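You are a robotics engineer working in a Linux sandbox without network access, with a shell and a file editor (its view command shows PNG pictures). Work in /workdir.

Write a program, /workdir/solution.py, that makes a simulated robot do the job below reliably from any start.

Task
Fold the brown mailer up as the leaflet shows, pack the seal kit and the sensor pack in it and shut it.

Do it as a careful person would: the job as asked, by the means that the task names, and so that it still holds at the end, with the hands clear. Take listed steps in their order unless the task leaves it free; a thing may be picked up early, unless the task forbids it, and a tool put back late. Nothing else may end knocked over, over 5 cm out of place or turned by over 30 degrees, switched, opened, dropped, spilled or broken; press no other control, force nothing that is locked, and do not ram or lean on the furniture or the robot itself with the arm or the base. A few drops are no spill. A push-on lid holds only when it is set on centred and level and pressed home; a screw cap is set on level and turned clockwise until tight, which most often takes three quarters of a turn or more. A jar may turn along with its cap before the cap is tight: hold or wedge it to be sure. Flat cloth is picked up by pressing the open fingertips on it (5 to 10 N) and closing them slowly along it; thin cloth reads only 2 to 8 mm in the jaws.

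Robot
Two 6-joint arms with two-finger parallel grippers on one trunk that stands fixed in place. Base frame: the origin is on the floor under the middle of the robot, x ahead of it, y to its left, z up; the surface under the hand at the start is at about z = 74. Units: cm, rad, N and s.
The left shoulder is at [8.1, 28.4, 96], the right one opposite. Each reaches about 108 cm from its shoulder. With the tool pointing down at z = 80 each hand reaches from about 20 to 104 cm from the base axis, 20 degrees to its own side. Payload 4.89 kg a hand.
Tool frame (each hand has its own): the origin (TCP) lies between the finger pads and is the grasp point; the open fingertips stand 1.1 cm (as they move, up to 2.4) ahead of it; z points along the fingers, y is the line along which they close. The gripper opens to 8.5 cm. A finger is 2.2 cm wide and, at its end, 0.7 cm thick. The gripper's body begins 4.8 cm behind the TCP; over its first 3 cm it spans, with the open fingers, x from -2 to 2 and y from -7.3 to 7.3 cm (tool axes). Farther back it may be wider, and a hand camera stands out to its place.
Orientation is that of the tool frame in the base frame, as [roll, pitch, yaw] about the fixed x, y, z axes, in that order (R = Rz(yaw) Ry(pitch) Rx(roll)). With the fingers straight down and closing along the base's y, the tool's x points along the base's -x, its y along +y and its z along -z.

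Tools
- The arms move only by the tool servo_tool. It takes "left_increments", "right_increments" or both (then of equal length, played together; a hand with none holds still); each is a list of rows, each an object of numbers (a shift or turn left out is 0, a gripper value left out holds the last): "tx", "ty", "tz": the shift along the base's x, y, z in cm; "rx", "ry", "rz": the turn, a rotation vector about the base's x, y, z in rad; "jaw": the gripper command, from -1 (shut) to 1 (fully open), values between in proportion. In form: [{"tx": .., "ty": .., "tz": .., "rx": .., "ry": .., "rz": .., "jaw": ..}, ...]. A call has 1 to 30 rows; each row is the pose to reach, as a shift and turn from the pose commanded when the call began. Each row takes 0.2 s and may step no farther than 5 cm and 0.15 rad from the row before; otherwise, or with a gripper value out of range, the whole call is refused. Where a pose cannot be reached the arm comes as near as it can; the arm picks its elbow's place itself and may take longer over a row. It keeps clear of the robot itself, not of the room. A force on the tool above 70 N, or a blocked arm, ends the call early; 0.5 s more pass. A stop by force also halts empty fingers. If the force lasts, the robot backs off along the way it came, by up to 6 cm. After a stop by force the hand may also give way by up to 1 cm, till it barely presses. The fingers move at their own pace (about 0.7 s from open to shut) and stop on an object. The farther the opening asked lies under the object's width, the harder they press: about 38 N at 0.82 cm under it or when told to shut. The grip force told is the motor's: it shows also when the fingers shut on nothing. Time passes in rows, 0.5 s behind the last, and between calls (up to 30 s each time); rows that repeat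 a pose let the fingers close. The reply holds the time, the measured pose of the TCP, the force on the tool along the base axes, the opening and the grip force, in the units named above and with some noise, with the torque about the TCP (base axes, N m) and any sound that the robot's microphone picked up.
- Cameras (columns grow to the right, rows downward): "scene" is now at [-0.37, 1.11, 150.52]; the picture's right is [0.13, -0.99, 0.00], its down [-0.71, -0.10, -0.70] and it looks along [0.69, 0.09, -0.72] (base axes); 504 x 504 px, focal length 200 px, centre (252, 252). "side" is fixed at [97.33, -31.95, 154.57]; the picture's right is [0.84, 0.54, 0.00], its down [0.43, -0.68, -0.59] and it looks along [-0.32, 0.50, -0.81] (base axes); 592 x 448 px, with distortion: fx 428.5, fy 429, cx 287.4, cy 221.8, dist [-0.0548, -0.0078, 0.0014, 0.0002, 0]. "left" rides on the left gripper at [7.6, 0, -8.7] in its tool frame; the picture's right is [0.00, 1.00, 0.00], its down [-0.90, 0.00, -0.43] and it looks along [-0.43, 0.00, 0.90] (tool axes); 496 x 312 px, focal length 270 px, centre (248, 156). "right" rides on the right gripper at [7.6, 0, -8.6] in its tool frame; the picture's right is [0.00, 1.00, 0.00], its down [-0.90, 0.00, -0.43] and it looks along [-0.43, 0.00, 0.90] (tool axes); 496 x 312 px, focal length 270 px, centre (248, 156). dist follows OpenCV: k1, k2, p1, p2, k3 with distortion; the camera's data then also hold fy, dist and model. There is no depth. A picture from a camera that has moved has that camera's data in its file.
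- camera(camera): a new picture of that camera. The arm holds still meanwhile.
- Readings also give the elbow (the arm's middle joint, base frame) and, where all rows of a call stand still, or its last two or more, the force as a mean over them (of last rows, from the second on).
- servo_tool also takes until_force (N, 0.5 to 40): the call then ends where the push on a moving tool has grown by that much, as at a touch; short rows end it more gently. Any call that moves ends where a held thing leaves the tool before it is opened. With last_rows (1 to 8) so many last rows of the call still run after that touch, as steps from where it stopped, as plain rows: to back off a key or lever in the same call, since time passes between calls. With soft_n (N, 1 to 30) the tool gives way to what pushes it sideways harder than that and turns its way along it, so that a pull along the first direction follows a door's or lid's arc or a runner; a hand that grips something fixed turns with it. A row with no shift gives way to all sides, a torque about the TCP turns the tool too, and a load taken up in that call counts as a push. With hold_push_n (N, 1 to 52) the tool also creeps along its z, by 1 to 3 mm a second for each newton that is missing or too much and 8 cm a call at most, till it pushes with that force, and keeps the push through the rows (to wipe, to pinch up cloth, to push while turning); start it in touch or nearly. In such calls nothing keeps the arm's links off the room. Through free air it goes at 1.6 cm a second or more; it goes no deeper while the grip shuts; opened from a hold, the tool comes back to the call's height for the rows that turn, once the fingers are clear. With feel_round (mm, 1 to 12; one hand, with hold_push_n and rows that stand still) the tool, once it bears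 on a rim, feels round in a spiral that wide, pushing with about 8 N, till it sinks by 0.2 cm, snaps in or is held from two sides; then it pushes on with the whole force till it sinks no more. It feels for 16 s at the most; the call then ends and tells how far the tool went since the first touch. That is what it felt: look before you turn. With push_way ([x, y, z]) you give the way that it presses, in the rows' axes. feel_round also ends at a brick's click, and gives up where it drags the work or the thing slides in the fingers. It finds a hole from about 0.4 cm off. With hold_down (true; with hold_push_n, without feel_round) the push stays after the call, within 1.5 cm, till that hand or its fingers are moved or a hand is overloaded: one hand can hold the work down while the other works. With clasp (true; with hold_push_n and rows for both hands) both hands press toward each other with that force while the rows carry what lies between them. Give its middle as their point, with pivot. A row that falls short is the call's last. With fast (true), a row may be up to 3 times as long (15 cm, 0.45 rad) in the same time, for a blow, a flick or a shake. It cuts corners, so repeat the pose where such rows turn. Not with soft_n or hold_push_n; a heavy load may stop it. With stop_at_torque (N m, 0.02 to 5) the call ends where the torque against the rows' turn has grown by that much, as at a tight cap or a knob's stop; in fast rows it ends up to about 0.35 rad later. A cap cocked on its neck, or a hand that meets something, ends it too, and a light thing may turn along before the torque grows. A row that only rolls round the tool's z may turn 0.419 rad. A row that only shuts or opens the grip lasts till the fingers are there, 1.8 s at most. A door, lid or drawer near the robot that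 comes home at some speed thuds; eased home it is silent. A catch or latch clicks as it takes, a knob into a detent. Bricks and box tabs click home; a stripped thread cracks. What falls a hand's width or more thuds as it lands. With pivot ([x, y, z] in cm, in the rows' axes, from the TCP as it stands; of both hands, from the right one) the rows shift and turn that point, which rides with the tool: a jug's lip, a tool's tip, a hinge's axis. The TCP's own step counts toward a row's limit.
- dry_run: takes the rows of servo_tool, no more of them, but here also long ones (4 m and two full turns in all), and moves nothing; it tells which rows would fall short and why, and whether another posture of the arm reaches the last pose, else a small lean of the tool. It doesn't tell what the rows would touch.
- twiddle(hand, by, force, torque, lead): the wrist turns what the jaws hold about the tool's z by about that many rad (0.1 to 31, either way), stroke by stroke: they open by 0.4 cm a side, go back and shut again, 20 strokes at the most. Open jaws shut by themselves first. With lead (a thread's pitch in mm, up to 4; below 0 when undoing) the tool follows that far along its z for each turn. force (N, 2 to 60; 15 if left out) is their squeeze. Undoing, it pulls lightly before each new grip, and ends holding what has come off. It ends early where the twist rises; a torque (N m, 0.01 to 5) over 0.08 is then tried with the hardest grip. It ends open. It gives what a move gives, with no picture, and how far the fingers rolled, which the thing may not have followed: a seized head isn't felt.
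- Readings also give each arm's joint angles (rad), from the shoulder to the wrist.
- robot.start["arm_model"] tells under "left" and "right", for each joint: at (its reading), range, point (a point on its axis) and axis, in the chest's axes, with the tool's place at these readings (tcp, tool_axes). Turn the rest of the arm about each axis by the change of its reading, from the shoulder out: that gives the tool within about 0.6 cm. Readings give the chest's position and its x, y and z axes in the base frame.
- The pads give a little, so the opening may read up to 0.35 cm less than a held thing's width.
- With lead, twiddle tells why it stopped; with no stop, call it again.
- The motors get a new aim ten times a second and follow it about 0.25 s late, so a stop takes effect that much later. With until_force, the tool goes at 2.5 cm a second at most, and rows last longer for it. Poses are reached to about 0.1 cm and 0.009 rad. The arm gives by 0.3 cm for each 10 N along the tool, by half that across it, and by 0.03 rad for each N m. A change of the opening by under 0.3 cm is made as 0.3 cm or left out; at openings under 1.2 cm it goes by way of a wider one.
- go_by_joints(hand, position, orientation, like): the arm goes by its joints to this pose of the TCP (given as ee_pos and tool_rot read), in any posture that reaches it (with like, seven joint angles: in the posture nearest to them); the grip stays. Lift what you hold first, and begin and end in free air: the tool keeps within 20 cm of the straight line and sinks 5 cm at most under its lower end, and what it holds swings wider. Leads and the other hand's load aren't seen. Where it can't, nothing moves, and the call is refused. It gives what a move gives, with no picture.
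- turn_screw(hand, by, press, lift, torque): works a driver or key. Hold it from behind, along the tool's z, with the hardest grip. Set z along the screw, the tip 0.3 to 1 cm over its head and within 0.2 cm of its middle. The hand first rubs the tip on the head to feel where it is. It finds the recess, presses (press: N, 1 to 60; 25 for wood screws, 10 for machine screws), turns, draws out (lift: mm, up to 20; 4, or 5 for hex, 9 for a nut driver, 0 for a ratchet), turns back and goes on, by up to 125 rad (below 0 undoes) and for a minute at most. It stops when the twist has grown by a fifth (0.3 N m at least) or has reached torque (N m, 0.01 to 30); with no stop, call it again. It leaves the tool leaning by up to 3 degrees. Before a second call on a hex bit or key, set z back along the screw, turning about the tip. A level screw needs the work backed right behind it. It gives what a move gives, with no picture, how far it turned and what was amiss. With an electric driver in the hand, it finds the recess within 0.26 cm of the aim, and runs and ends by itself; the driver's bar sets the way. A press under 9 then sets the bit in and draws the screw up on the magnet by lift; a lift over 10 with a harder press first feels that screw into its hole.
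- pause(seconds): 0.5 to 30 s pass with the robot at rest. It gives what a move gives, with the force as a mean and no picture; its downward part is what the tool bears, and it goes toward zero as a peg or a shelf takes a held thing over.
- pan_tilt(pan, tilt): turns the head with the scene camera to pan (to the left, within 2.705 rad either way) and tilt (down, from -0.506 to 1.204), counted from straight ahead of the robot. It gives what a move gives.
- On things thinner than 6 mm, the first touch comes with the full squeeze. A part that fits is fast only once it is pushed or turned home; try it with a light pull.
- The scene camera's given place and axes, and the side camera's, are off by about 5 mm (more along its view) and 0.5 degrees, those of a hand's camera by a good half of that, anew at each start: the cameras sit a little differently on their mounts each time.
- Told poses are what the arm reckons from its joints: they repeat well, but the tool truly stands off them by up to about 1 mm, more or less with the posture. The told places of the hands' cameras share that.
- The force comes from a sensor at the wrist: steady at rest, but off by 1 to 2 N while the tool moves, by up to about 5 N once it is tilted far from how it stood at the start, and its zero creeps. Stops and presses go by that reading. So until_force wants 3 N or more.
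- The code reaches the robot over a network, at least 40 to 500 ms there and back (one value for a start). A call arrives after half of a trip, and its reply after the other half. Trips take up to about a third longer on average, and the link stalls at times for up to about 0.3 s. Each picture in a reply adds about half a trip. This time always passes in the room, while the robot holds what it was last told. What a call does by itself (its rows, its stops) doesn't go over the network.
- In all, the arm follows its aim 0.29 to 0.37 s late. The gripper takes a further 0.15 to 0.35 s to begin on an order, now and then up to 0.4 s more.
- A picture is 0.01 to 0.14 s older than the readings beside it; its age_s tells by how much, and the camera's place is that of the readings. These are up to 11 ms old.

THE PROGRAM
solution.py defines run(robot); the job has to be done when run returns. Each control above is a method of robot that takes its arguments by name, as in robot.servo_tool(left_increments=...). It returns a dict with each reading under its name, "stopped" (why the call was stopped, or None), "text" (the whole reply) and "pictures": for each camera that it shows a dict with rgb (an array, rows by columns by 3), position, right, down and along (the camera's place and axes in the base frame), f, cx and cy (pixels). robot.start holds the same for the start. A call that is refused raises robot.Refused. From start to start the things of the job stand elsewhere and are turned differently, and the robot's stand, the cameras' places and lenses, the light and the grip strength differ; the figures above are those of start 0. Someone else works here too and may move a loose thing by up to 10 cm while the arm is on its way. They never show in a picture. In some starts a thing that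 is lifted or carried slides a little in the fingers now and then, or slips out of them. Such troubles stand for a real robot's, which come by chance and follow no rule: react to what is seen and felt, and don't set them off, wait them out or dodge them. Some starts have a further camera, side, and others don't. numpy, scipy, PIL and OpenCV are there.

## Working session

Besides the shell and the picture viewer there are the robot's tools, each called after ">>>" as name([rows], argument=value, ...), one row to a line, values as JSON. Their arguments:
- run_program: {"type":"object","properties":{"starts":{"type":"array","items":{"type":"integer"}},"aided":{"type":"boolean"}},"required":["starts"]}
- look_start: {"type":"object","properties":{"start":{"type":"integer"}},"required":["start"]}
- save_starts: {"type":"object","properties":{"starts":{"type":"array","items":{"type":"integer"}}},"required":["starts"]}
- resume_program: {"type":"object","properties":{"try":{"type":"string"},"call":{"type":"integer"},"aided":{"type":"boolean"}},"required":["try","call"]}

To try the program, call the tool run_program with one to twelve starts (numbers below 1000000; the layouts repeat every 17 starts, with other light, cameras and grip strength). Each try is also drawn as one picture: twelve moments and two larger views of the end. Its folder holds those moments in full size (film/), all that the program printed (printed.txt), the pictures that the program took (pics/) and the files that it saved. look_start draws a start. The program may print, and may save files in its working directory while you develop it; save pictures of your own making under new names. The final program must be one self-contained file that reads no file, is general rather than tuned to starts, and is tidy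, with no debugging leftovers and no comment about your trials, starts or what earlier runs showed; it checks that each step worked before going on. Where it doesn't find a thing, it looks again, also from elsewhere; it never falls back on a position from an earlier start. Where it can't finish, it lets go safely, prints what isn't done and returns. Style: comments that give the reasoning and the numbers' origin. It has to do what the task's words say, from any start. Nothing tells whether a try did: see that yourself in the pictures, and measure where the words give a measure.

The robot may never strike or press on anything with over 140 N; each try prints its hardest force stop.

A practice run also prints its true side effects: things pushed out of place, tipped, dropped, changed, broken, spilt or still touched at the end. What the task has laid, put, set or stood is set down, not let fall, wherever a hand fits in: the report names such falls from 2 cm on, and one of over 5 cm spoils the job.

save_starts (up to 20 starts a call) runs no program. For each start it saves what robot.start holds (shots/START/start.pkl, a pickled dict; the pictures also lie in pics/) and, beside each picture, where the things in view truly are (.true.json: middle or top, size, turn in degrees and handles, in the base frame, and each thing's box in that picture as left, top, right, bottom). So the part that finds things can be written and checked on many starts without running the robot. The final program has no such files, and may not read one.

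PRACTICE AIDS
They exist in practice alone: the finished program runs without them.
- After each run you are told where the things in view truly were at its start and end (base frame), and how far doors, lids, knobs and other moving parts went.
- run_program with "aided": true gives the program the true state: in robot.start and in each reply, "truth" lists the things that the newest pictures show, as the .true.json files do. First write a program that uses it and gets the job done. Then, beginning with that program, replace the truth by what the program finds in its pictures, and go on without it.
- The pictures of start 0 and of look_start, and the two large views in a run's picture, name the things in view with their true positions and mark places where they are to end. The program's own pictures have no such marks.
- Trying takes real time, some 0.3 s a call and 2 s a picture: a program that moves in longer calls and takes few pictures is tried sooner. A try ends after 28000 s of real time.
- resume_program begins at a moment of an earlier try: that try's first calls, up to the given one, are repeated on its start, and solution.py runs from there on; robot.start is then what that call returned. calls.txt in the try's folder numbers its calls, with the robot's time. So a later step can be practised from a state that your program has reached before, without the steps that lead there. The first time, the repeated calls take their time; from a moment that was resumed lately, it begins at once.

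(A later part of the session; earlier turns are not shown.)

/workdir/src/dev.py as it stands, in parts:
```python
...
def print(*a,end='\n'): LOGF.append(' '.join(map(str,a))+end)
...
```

>>> run_program(starts=[200,201,202,203,204,205])

```text
start 200: the program ran to its end; ended at 1317 s after 465 calls; force stops 0; side effects: none; picture: runs/042_start200/film.png
truly, at the start (base frame, cm): brown mailer middle [67.8, 6.5, 74.1], turned 12.0 degrees; seal kit middle [57.2, 45.6, 74.8], turned -43.0 degrees; brown mailer inside top [67.7, 6.9, 74.3], turned 12.0 degrees; sensor pack middle [64.9, -14.2, 74.8], turned 34.0 degrees; brown mailer tuck flap middle [63.0, 29.3, 74.1], turned to -0.0 degrees (shut 90.0, open 0.0); brown mailer left lid wing middle [55.0, 20.1, 74.1], turned to 0.0 degrees (shut 90.0, open 0.0); brown mailer lid middle [64.5, 22.0, 74.1], turned to -0.0 degrees (shut 90.0, open 0.0); brown mailer left front ear middle [58.9, -3.4, 74.1], turned to -0.0 degrees (shut 90.0, open 0.0); brown mailer right lid wing middle [74.0, 24.1, 74.1], turned to 0.0 degrees (shut 90.0, open 0.0); brown mailer left back ear middle [55.6, 12.0, 74.1], turned to 0.0 degrees (shut 90.0, open 0.0); brown mailer back wall middle [66.1, 14.3, 74.1], turned to -0.0 degrees (shut 90.0, open 0.0); brown mailer front wall middle [69.4, -1.3, 74.1], turned to 0.0 degrees (shut 90.0, open 0.0); brown mailer left outer wall middle [56.4, 4.1, 74.1], turned to -0.0 degrees (shut 90.0, open 0.0); brown mailer left wall top middle [53.4, 3.5, 74.1], turned to 0.0 degrees (shut 90.0, open 0.0); brown mailer left inner wall middle [50.5, 2.8, 74.1], turned to 0.0 degrees (shut 90.0, open 0.0); brown mailer right back ear middle [76.7, 16.4, 74.1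], turned to 0.0 degrees (shut 90.0, open 0.0)
truly, at the end (base frame, cm): brown mailer middle [56.2, -2.8, 74.1], turned -91.0 degrees; seal kit middle [57.1, 1.0, 75.1], turned -3.0 degrees; brown mailer inside top [56.6, -2.8, 74.3], turned -91.0 degrees; sensor pack middle [56.7, -5.7, 75.1], turned -1.0 degrees; brown mailer right wall top middle [56.1, -11.4, 79.7], turned to 86.4 degrees (shut 90.0, open 0.0); brown mailer right outer wall middle [56.1, -11.7, 76.9], turned to 89.5 degrees (shut 90.0, open 0.0); brown mailer right front ear middle [53.1, -11.3, 76.8], turned to 89.4 degrees (shut 90.0, open 0.0); brown mailer right inner wall middle [56.1, -11.0, 77.0], turned to 92.8 degrees (shut 90.0, open 0.0); brown mailer right lid wing middle [56.2, -10.4, 77.5], turned to 94.4 degrees (shut 90.0, open 0.0); brown mailer right back ear middle [59.0, -11.4, 76.7], turned to 89.5 degrees (shut 90.0, open 0.0); brown mailer left wall top middle [56.3, 5.7, 79.7], turned to 84.0 degrees (shut 90.0, open 0.0); brown mailer left front ear middle [53.3, 5.7, 76.8], turned to 89.5 degrees (shut 90.0, open 0.0); brown mailer left outer wall middle [56.3, 6.0, 76.9], turned to 89.5 degrees (shut 90.0, open 0.0); brown mailer left inner wall middle [56.3, 5.3, 77.0], turned to 95.2 degrees (shut 90.0, open 0.0); brown mailer left lid wing middle [56.4, 4.8, 77.5], turned to 92.2 degrees (shut 90.0, open 0.0); brown mailer lid middle [56.3, -2.8, 79.5], turned to 91.5 degrees (shut 90.0, open 0.0)
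truly, parts that move: brown mailer tuck flap turns from 90 (shut) to 0 (open) degrees: -0 at the start, -0 to 116.8 on the way, 88 at the end; brown mailer left lid wing turns from 90 (shut) to 0 (open) degrees: 0 at the start, 0 to 156.1 on the way, 92.2 at the end; brown mailer lid turns from 90 (shut) to 0 (open) degrees: -0 at the start, -8.2 to 91.5 on the way, 91.5 at the end; brown mailer left front ear turns from 90 (shut) to 0 (open) degrees: -0 at the start, -21.8 to 151.9 on the way, 89.5 at the end; brown mailer right lid wing turns from 90 (shut) to 0 (open) degrees: 0 at the start, -1.5 to 159.6 on the way, 94.4 at the end; brown mailer left back ear turns from 90 (shut) to 0 (open) degrees: 0 at the start, -14.1 to 147.7 on the way, 89.5 at the end; brown mailer back wall turns from 90 (shut) to 0 (open) degrees: -0 at the start, -0 to 142.8 on the way, 90.7 at the end; brown mailer front wall turns from 90 (shut) to 0 (open) degrees: 0 at the start, 0 to 144 on the way, 89.8 at the end
Done: the mailer is folded, packed and shut.

start 201: the program ran to its end; ended at 1422 s after 468 calls; force stops 0; side effects: none; picture: runs/042_start201/film.png
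truly, at the start (base frame, cm): brown mailer middle [75.0, 8.7, 74.1], turned 17.0 degrees; seal kit middle [56.0, 31.1, 74.8], turned -80.0 degrees; brown mailer inside top [74.8, 9.1, 74.3], turned 17.0 degrees; sensor pack middle [60.1, -17.8, 74.8], turned -168.0 degrees; brown mailer tuck flap middle [68.0, 31.0, 74.1], turned to -0.0 degrees (shut 90.0, open 0.0); brown mailer left front ear middle [67.0, -2.0, 74.1], turned to -0.0 degrees (shut 90.0, open 0.0); brown mailer left inner wall middle [58.1, 3.5, 74.1], turned to 0.0 degrees (shut 90.0, open 0.0); brown mailer left wall top middle [60.9, 4.4, 74.1], turned to 0.0 degrees (shut 90.0, open 0.0); brown mailer left lid wing middle [61.0, 21.0, 74.1], turned to 0.0 degrees (shut 90.0, open 0.0); brown mailer lid middle [70.3, 23.9, 74.1], turned to -0.0 degrees (shut 90.0, open 0.0); brown mailer left outer wall middle [63.9, 5.3, 74.1], turned to -0.0 degrees (shut 90.0, open 0.0); brown mailer right lid wing middle [79.5, 26.8, 74.1], turned to 0.0 degrees (shut 90.0, open 0.0); brown mailer front wall middle [77.3, 1.1, 74.1], turned to 0.0 degrees (shut 90.0, open 0.0); brown mailer left back ear middle [62.3, 13.0, 74.1], turned to 0.0 degrees (shut 90.0, open 0.0); brown mailer back wall middle [72.6, 16.4, 74.1], turned to -0.0 degrees (shut 90.0, open 0.0); brown mailer right back ear middle [82.9, 19.4, 74.1], turned to 0.0 degrees (shut 90.0, open 0.0)
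truly, at the end (base frame, cm): brown mailer middle [61.4, -3.3, 74.1], turned -91.0 degrees; seal kit middle [61.9, 0.3, 75.1], turned 1.0 degrees; brown mailer inside top [61.8, -3.3, 74.3], turned -91.0 degrees; sensor pack middle [61.9, -6.3, 75.1], turned 180.0 degrees; brown mailer right wall top middle [61.3, -11.8, 79.7], turned to 85.0 degrees (shut 90.0, open 0.0); brown mailer right front ear middle [58.3, -11.8, 76.8], turned to 89.4 degrees (shut 90.0, open 0.0); brown mailer right outer wall middle [61.3, -12.2, 76.9], turned to 89.5 degrees (shut 90.0, open 0.0); brown mailer right inner wall middle [61.3, -11.5, 77.0], turned to 94.3 degrees (shut 90.0, open 0.0); brown mailer right lid wing middle [61.4, -10.9, 77.4], turned to 93.8 degrees (shut 90.0, open 0.0); brown mailer right back ear middle [64.2, -11.9, 76.7], turned to 89.5 degrees (shut 90.0, open 0.0); brown mailer left wall top middle [61.5, 5.2, 79.7], turned to 83.3 degrees (shut 90.0, open 0.0); brown mailer left front ear middle [58.6, 5.2, 76.8], turned to 89.5 degrees (shut 90.0, open 0.0); brown mailer left outer wall middle [61.5, 5.5, 76.9], turned to 89.5 degrees (shut 90.0, open 0.0); brown mailer lid middle [61.5, -3.3, 79.4], turned to 91.5 degrees (shut 90.0, open 0.0); brown mailer left inner wall middle [61.5, 4.8, 77.0], turned to 95.9 degrees (shut 90.0, open 0.0); brown mailer left lid wing middle [61.6, 4.3, 77.4], turned to 90.8 degrees (shut 90.0, open 0.0)
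truly, parts that move: brown mailer tuck flap turns from 90 (shut) to 0 (open) degrees: -0 at the start, -0.3 to 114.2 on the way, 88 at the end; brown mailer left front ear turns from 90 (shut) to 0 (open) degrees: -0 at the start, -25.1 to 153.9 on the way, 89.5 at the end; brown mailer left inner wall turns from 90 (shut) to 0 (open) degrees: 0 at the start, 0 to 108.4 on the way, 95.9 at the end; brown mailer left wall top turns from 90 (shut) to 0 (open) degrees: 0 at the start, -0.6 to 98.7 on the way, 83.3 at the end; brown mailer left lid wing turns from 90 (shut) to 0 (open) degrees: 0 at the start, 0 to 154.3 on the way, 90.8 at the end; brown mailer lid turns from 90 (shut) to 0 (open) degrees: -0 at the start, -7.6 to 91.5 on the way, 91.5 at the end; brown mailer left outer wall turns from 90 (shut) to 0 (open) degrees: -0 at the start, -0 to 90.5 on the way, 89.5 at the end; brown mailer right lid wing turns from 90 (shut) to 0 (open) degrees: 0 at the start, -1.5 to 158.2 on the way, 93.8 at the end
Done: the mailer is folded, packed and shut.

start 202: the program ran to its end; ended at 1337 s after 474 calls; force stops 0; side effects: none; picture: runs/042_start202/film.png
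truly, at the start (base frame, cm): brown mailer middle [69.4, -3.9, 74.1], turned -100.0 degrees; seal kit middle [59.7, 21.6, 74.8], turned -148.0 degrees; brown mailer inside top [69.8, -4.0, 74.3], turned -100.0 degrees; sensor pack middle [73.8, -27.1, 74.8], turned -168.0 degrees; brown mailer left inner wall middle [72.5, 13.5, 74.1], turned to 0.0 degrees (shut 90.0, open 0.0); brown mailer left front ear middle [63.6, 8.1, 74.1], turned to -0.0 degrees (shut 90.0, open 0.0); brown mailer left wall top middle [72.0, 10.5, 74.1], turned to 0.0 degrees (shut 90.0, open 0.0); brown mailer left outer wall middle [71.4, 7.5, 74.1], turned to -0.0 degrees (shut 90.0, open 0.0); brown mailer right inner wall middle [66.2, -21.3, 74.1], turned to 0.0 degrees (shut 90.0, open 0.0); brown mailer right wall top middle [66.8, -18.4, 74.1], turned to 0.0 degrees (shut 90.0, open 0.0); brown mailer right outer wall middle [67.3, -15.3, 74.1], turned to -0.0 degrees (shut 90.0, open 0.0); brown mailer right front ear middle [59.7, -13.1, 74.1], turned to -0.0 degrees (shut 90.0, open 0.0); brown mailer left back ear middle [79.0, 5.3, 74.1], turned to 0.0 degrees (shut 90.0, open 0.0); brown mailer front wall middle [61.5, -2.5, 74.1], turned to 0.0 degrees (shut 90.0, open 0.0); brown mailer right back ear middle [75.2, -15.9, 74.1], turned to 0.0 degrees (shut 90.0, open 0.0); brown mailer right lid wing middle [83.3, -16.3, 74.1], turned to 0.0 degrees (shut 90.0, open 0.0)
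truly, at the end (base frame, cm): brown mailer middle [61.1, -3.6, 74.1], turned -91.0 degrees; seal kit middle [61.6, 0.0, 75.1], turned -180.0 degrees; brown mailer inside top [61.5, -3.6, 74.3], turned -91.0 degrees; sensor pack middle [61.5, -6.5, 75.1], turned 180.0 degrees; brown mailer right wall top middle [61.0, -12.1, 79.7], turned to 86.3 degrees (shut 90.0, open 0.0); brown mailer right outer wall middle [61.0, -12.4, 76.9], turned to 89.5 degrees (shut 90.0, open 0.0); brown mailer right front ear middle [58.0, -12.0, 76.8], turned to 89.4 degrees (shut 90.0, open 0.0); brown mailer right inner wall middle [61.0, -11.7, 77.0], turned to 92.9 degrees (shut 90.0, open 0.0); brown mailer right lid wing middle [61.1, -11.1, 77.4], turned to 93.2 degrees (shut 90.0, open 0.0); brown mailer right back ear middle [63.9, -12.1, 76.7], turned to 89.5 degrees (shut 90.0, open 0.0); brown mailer left wall top middle [61.3, 5.0, 79.7], turned to 85.0 degrees (shut 90.0, open 0.0); brown mailer lid middle [61.2, -3.6, 79.4], turned to 91.5 degrees (shut 90.0, open 0.0); brown mailer left front ear middle [58.3, 5.0, 76.8], turned to 89.5 degrees (shut 90.0, open 0.0); brown mailer left outer wall middle [61.3, 5.3, 76.9], turned to 89.5 degrees (shut 90.0, open 0.0); brown mailer left inner wall middle [61.3, 4.6, 77.0], turned to 94.2 degrees (shut 90.0, open 0.0); brown mailer left lid wing middle [61.4, 4.0, 77.4], turned to 93.7 degrees (shut 90.0, open 0.0)
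truly, parts that move: brown mailer left inner wall turns from 90 (shut) to 0 (open) degrees: 0 at the start, 0 to 108.8 on the way, 94.2 at the end; brown mailer left front ear turns from 90 (shut) to 0 (open) degrees: -0 at the start, -22.5 to 153.4 on the way, 89.5 at the end; brown mailer left wall top turns from 90 (shut) to 0 (open) degrees: 0 at the start, -0.6 to 98.6 on the way, 85 at the end; brown mailer left outer wall turns from 90 (shut) to 0 (open) degrees: -0 at the start, -0.1 to 90.5 on the way, 89.5 at the end; brown mailer right inner wall turns from 90 (shut) to 0 (open) degrees: 0 at the start, 0 to 108.7 on the way, 92.9 at the end; brown mailer right wall top turns from 90 (shut) to 0 (open) degrees: 0 at the start, 0 to 99.3 on the way, 86.3 at the end; brown mailer right outer wall turns from 90 (shut) to 0 (open) degrees: -0 at the start, -0 to 90.5 on the way, 89.5 at the end; brown mailer right front ear turns from 90 (shut) to 0 (open) degrees: -0 at the start, -22.5 to 151.1 on the way, 89.4 at the end
Done: the mailer is folded, packed and shut.

start 203: the program ran to its end; ended at 1387 s after 467 calls; force stops 0; side effects: none; picture: runs/042_start203/film.png
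truly, at the start (base frame, cm): brown mailer middle [70.3, 10.4, 74.1], turned -108.0 degrees; seal kit middle [78.6, 37.4, 74.8], turned 168.0 degrees; brown mailer inside top [70.7, 10.3, 74.3], turned -108.0 degrees; sensor pack middle [78.4, -23.5, 74.8], turned 130.0 degrees; brown mailer right inner wall middle [64.7, -6.4, 74.1], turned to 0.0 degrees (shut 90.0, open 0.0); brown mailer left inner wall middle [75.8, 27.2, 74.1], turned to 0.0 degrees (shut 90.0, open 0.0); brown mailer left front ear middle [66.2, 23.1, 74.1], turned to -0.0 degrees (shut 90.0, open 0.0); brown mailer right wall top middle [65.7, -3.6, 74.1], turned to 0.0 degrees (shut 90.0, open 0.0); brown mailer left wall top middle [74.9, 24.3, 74.1], turned to 0.0 degrees (shut 90.0, open 0.0); brown mailer right front ear middle [59.4, 2.6, 74.1], turned to -0.0 degrees (shut 90.0, open 0.0); brown mailer right outer wall middle [66.6, -0.6, 74.1], turned to -0.0 degrees (shut 90.0, open 0.0); brown mailer left outer wall middle [73.9, 21.4, 74.1], turned to -0.0 degrees (shut 90.0, open 0.0); brown mailer right back ear middle [74.4, -2.3, 74.1], turned to 0.0 degrees (shut 90.0, open 0.0); brown mailer left back ear middle [81.1, 18.2, 74.1], turned to 0.0 degrees (shut 90.0, open 0.0); brown mailer front wall middle [62.7, 12.9, 74.1], turned to -0.0 degrees (shut 90.0, open 0.0); brown mailer right lid wing middle [82.4, -3.8, 74.1], turned to 0.0 degrees (shut 90.0, open 0.0)
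truly, at the end (base frame, cm): brown mailer middle [68.9, -3.4, 74.1], turned -89.0 degrees; seal kit middle [69.2, 0.3, 75.1], turned -178.0 degrees; sensor pack middle [69.2, -6.2, 75.1], turned -178.0 degrees; brown mailer right wall top middle [69.0, -11.9, 79.7], turned to 84.6 degrees (shut 90.0, open 0.0); brown mailer right outer wall middle [69.0, -12.3, 76.9], turned to 89.5 degrees (shut 90.0, open 0.0); brown mailer right front ear middle [66.0, -12.0, 76.8], turned to 89.4 degrees (shut 90.0, open 0.0); brown mailer right inner wall middle [69.0, -11.6, 77.0], turned to 94.6 degrees (shut 90.0, open 0.0); brown mailer right lid wing middle [69.1, -11.0, 77.5], turned to 92.4 degrees (shut 90.0, open 0.0); brown mailer right back ear middle [71.9, -11.9, 76.7], turned to 89.5 degrees (shut 90.0, open 0.0); brown mailer left wall top middle [68.8, 5.1, 79.7], turned to 85.9 degrees (shut 90.0, open 0.0); brown mailer lid middle [68.9, -3.4, 79.5], turned to 91.5 degrees (shut 90.0, open 0.0); brown mailer left outer wall middle [68.7, 5.4, 76.9], turned to 89.5 degrees (shut 90.0, open 0.0); brown mailer left front ear middle [65.8, 5.1, 76.8], turned to 89.4 degrees (shut 90.0, open 0.0); brown mailer left inner wall middle [68.8, 4.7, 77.0], turned to 93.3 degrees (shut 90.0, open 0.0); brown mailer left lid wing middle [68.9, 4.3, 77.5], turned to 90.6 degrees (shut 90.0, open 0.0); brown mailer left back ear middle [71.7, 5.1, 76.7], turned to 89.5 degrees (shut 90.0, open 0.0)
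truly, parts that move: brown mailer right inner wall turns from 90 (shut) to 0 (open) degrees: 0 at the start, 0 to 107.6 on the way, 94.6 at the end; brown mailer left inner wall turns from 90 (shut) to 0 (open) degrees: 0 at the start, 0 to 109.8 on the way, 93.3 at the end; brown mailer left front ear turns from 90 (shut) to 0 (open) degrees: -0 at the start, -22.4 to 155.4 on the way, 89.4 at the end; brown mailer right wall top turns from 90 (shut) to 0 (open) degrees: 0 at the start, 0 to 99.6 on the way, 84.6 at the end; brown mailer left wall top turns from 90 (shut) to 0 (open) degrees: 0 at the start, -0.6 to 98.5 on the way, 85.9 at the end; brown mailer right front ear turns from 90 (shut) to 0 (open) degrees: -0 at the start, -22.4 to 153 on the way, 89.4 at the end; brown mailer right outer wall turns from 90 (shut) to 0 (open) degrees: -0 at the start, -0 to 90.5 on the way, 89.5 at the end; brown mailer left outer wall turns from 90 (shut) to 0 (open) degrees: -0 at the start, -0.1 to 90.6 on the way, 89.5 at the end
Done: the mailer is folded, packed and shut.

start 204: the program ran to its end; ended at 1407 s after 493 calls; force stops 0; side effects: none; picture: runs/042_start204/film.png
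truly, at the start (base frame, cm): brown mailer middle [72.9, 17.4, 74.1], turned 177.0 degrees; seal kit middle [66.8, 38.9, 74.8], turned 111.0 degrees; brown mailer inside top [72.9, 17.0, 74.3], turned 177.0 degrees; sensor pack middle [78.9, -12.9, 74.8], turned 53.0 degrees; brown mailer right lid wing middle [62.4, 2.0, 74.1], turned to 0.0 degrees (shut 90.0, open 0.0); brown mailer tuck flap middle [71.7, -5.9, 74.1], turned to -0.0 degrees (shut 90.0, open 0.0); brown mailer right front ear middle [62.5, 25.8, 74.1], turned to -0.0 degrees (shut 90.0, open 0.0); brown mailer lid middle [72.1, 1.6, 74.1], turned to -0.0 degrees (shut 90.0, open 0.0); brown mailer right back ear middle [61.7, 10.1, 74.1], turned to 0.0 degrees (shut 90.0, open 0.0); brown mailer right inner wall middle [55.2, 18.3, 74.1], turned to 0.0 degrees (shut 90.0, open 0.0); brown mailer right wall top middle [58.2, 18.2, 74.1], turned to 0.0 degrees (shut 90.0, open 0.0); brown mailer back wall middle [72.5, 9.4, 74.1], turned to -0.0 degrees (shut 90.0, open 0.0); brown mailer right outer wall middle [61.3, 18.0, 74.1], turned to -0.0 degrees (shut 90.0, open 0.0); brown mailer front wall middle [73.3, 25.4, 74.1], turned to 0.0 degrees (shut 90.0, open 0.0); brown mailer left lid wing middle [81.8, 1.1, 74.1], turned to 0.0 degrees (shut 90.0, open 0.0)
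truly, at the end (base frame, cm): brown mailer middle [61.9, -3.0, 74.1], turned -91.0 degrees; seal kit middle [62.5, 0.7, 75.1], turned -180.0 degrees; sensor pack middle [62.3, -5.9, 75.1], turned 0.0 degrees; brown mailer right wall top middle [61.8, -11.5, 79.7], turned to 84.6 degrees (shut 90.0, open 0.0); brown mailer right outer wall middle [61.8, -11.9, 76.9], turned to 89.5 degrees (shut 90.0, open 0.0); brown mailer right front ear middle [58.8, -11.5, 76.8], turned to 89.4 degrees (shut 90.0, open 0.0); brown mailer right inner wall middle [61.8, -11.2, 77.0], turned to 94.6 degrees (shut 90.0, open 0.0); brown mailer right lid wing middle [61.9, -10.6, 77.5], turned to 93.3 degrees (shut 90.0, open 0.0); brown mailer left wall top middle [62.0, 5.5, 79.7], turned to 85.1 degrees (shut 90.0, open 0.0); brown mailer left front ear middle [59.0, 5.5, 76.8], turned to 89.4 degrees (shut 90.0, open 0.0); brown mailer left outer wall middle [62.0, 5.8, 76.9], turned to 89.5 degrees (shut 90.0, open 0.0); brown mailer lid middle [62.0, -3.0, 79.5], turned to 91.1 degrees (shut 90.0, open 0.0); brown mailer left inner wall middle [62.0, 5.1, 77.0], turned to 94.1 degrees (shut 90.0, open 0.0); brown mailer left lid wing middle [62.0, 4.6, 77.5], turned to 92.5 degrees (shut 90.0, open 0.0); brown mailer left back ear middle [64.9, 5.5, 76.7], turned to 89.5 degrees (shut 90.0, open 0.0); brown mailer tuck flap middle [56.9, -3.0, 76.9], turned to 88.4 degrees (shut 90.0, open 0.0)
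truly, parts that move: brown mailer right lid wing turns from 90 (shut) to 0 (open) degrees: 0 at the start, -1.5 to 158 on the way, 93.3 at the end; brown mailer tuck flap turns from 90 (shut) to 0 (open) degrees: -0 at the start, -0.3 to 113.3 on the way, 88.4 at the end; brown mailer right front ear turns from 90 (shut) to 0 (open) degrees: -0 at the start, -24.2 to 152.2 on the way, 89.4 at the end; brown mailer lid turns from 90 (shut) to 0 (open) degrees: -0 at the start, -7.2 to 91.2 on the way, 91.1 at the end; brown mailer right back ear turns from 90 (shut) to 0 (open) degrees: 0 at the start, -20.1 to 152.1 on the way, 89.5 at the end; brown mailer right inner wall turns from 90 (shut) to 0 (open) degrees: 0 at the start, 0 to 108 on the way, 94.6 at the end; brown mailer right wall top turns from 90 (shut) to 0 (open) degrees: 0 at the start, 0 to 99.6 on the way, 84.6 at the end; brown mailer back wall turns from 90 (shut) to 0 (open) degrees: -0 at the start, -0 to 144.9 on the way, 90.8 at the end
Done: the mailer is folded, packed and shut.

start 205: the program ran to its end; ended at 1395 s after 478 calls; force stops 0; side effects: none; picture: runs/042_start205/film.png
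truly, at the start (base frame, cm): brown mailer middle [62.0, 2.3, 74.1], turned -156.0 degrees; seal kit middle [70.3, 38.4, 74.8], turned 25.0 degrees; brown mailer inside top [62.1, 1.9, 74.3], turned -156.0 degrees; sensor pack middle [59.4, -27.9, 74.8], turned 119.0 degrees; brown mailer tuck flap middle [71.3, -19.1, 74.1], turned to -0.0 degrees (shut 90.0, open 0.0); brown mailer right lid wing middle [59.4, -16.2, 74.1], turned to 0.0 degrees (shut 90.0, open 0.0); brown mailer lid middle [68.3, -12.3, 74.1], turned to -0.0 degrees (shut 90.0, open 0.0); brown mailer left lid wing middle [77.2, -8.4, 74.1], turned to 0.0 degrees (shut 90.0, open 0.0); brown mailer right back ear middle [55.2, -9.2, 74.1], turned to 0.0 degrees (shut 90.0, open 0.0); brown mailer back wall middle [65.2, -5.1, 74.1], turned to -0.0 degrees (shut 90.0, open 0.0); brown mailer front wall middle [58.8, 9.6, 74.1], turned to 0.0 degrees (shut 90.0, open 0.0); brown mailer left front ear middle [68.7, 13.8, 74.1], turned to -0.0 degrees (shut 90.0, open 0.0); brown mailer left back ear middle [75.0, -0.6, 74.1], turned to 0.0 degrees (shut 90.0, open 0.0); brown mailer right front ear middle [48.9, 5.2, 74.1], turned to -0.0 degrees (shut 90.0, open 0.0); brown mailer right outer wall middle [51.3, -2.4, 74.1], turned to -0.0 degrees (shut 90.0, open 0.0); brown mailer right wall top middle [48.5, -3.6, 74.1], turned to -0.0 degrees (shut 90.0, open 0.0)
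truly, at the end (base frame, cm): brown mailer middle [56.4, -3.0, 74.1], turned -90.0 degrees; seal kit middle [56.9, 0.4, 75.1], turned 1.0 degrees; brown mailer inside top [56.8, -3.0, 74.3], turned -90.0 degrees; sensor pack middle [56.9, -6.1, 75.1], turned 180.0 degrees; brown mailer right wall top middle [56.4, -11.5, 79.7], turned to 85.0 degrees (shut 90.0, open 0.0); brown mailer right front ear middle [53.4, -11.5, 76.8], turned to 89.4 degrees (shut 90.0, open 0.0); brown mailer right outer wall middle [56.4, -11.9, 76.9], turned to 89.5 degrees (shut 90.0, open 0.0); brown mailer right inner wall middle [56.4, -11.2, 77.0], turned to 94.3 degrees (shut 90.0, open 0.0); brown mailer right lid wing middle [56.5, -10.6, 77.4], turned to 92.8 degrees (shut 90.0, open 0.0); brown mailer right back ear middle [59.3, -11.5, 76.7], turned to 89.5 degrees (shut 90.0, open 0.0); brown mailer left wall top middle [56.4, 5.5, 79.7], turned to 86.1 degrees (shut 90.0, open 0.0); brown mailer left outer wall middle [56.4, 5.8, 76.9], turned to 89.5 degrees (shut 90.0, open 0.0); brown mailer left front ear middle [53.4, 5.5, 76.8], turned to 89.4 degrees (shut 90.0, open 0.0); brown mailer lid middle [56.4, -3.0, 79.4], turned to 91.5 degrees (shut 90.0, open 0.0); brown mailer left inner wall middle [56.4, 5.1, 77.0], turned to 93.1 degrees (shut 90.0, open 0.0); brown mailer left lid wing middle [56.5, 4.5, 77.4], turned to 95.9 degrees (shut 90.0, open 0.0)
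truly, parts that move: brown mailer tuck flap turns from 90 (shut) to 0 (open) degrees: -0 at the start, -0.6 to 114.6 on the way, 88 at the end; brown mailer right lid wing turns from 90 (shut) to 0 (open) degrees: 0 at the start, -1.5 to 156.1 on the way, 92.8 at the end; brown mailer lid turns from 90 (shut) to 0 (open) degrees: -0 at the start, -7.7 to 91.5 on the way, 91.5 at the end; brown mailer left lid wing turns from 90 (shut) to 0 (open) degrees: 0 at the start, 0 to 161.3 on the way, 95.9 at the end; brown mailer right back ear turns from 90 (shut) to 0 (open) degrees: 0 at the start, -20 to 150.5 on the way, 89.5 at the end; brown mailer back wall turns from 90 (shut) to 0 (open) degrees: -0 at the start, -0 to 144.8 on the way, 91.1 at the end; brown mailer front wall turns from 90 (shut) to 0 (open) degrees: 0 at the start, 0 to 143.1 on the way, 89.4 at the end; brown mailer left front ear turns from 90 (shut) to 0 (open) degrees: -0 at the start, -19.5 to 151.7 on the way, 89.4 at the end
Done: the mailer is folded, packed and shut.
```

```bash
cd /workdir && ls runs | tail -8 && cat runs/042_start20*/printed.txt && python3 - <<'EOF'
import glob
s=''.join(open(p).read() for p in sorted(glob.glob('src/[a-z]_*.py')))
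print('solution.py is the final build:', s==open('solution.py').read())
EOF
```

```text
040_start107
041_start107
042_start200
042_start201
042_start202
042_start203
042_start204
042_start205
Done: the mailer is folded, packed and shut.
Done: the mailer is folded, packed and shut.
Done: the mailer is folded, packed and shut.
Done: the mailer is folded, packed and shut.
Done: the mailer is folded, packed and shut.
Done: the mailer is folded, packed and shut.
solution.py is the final build: True
```

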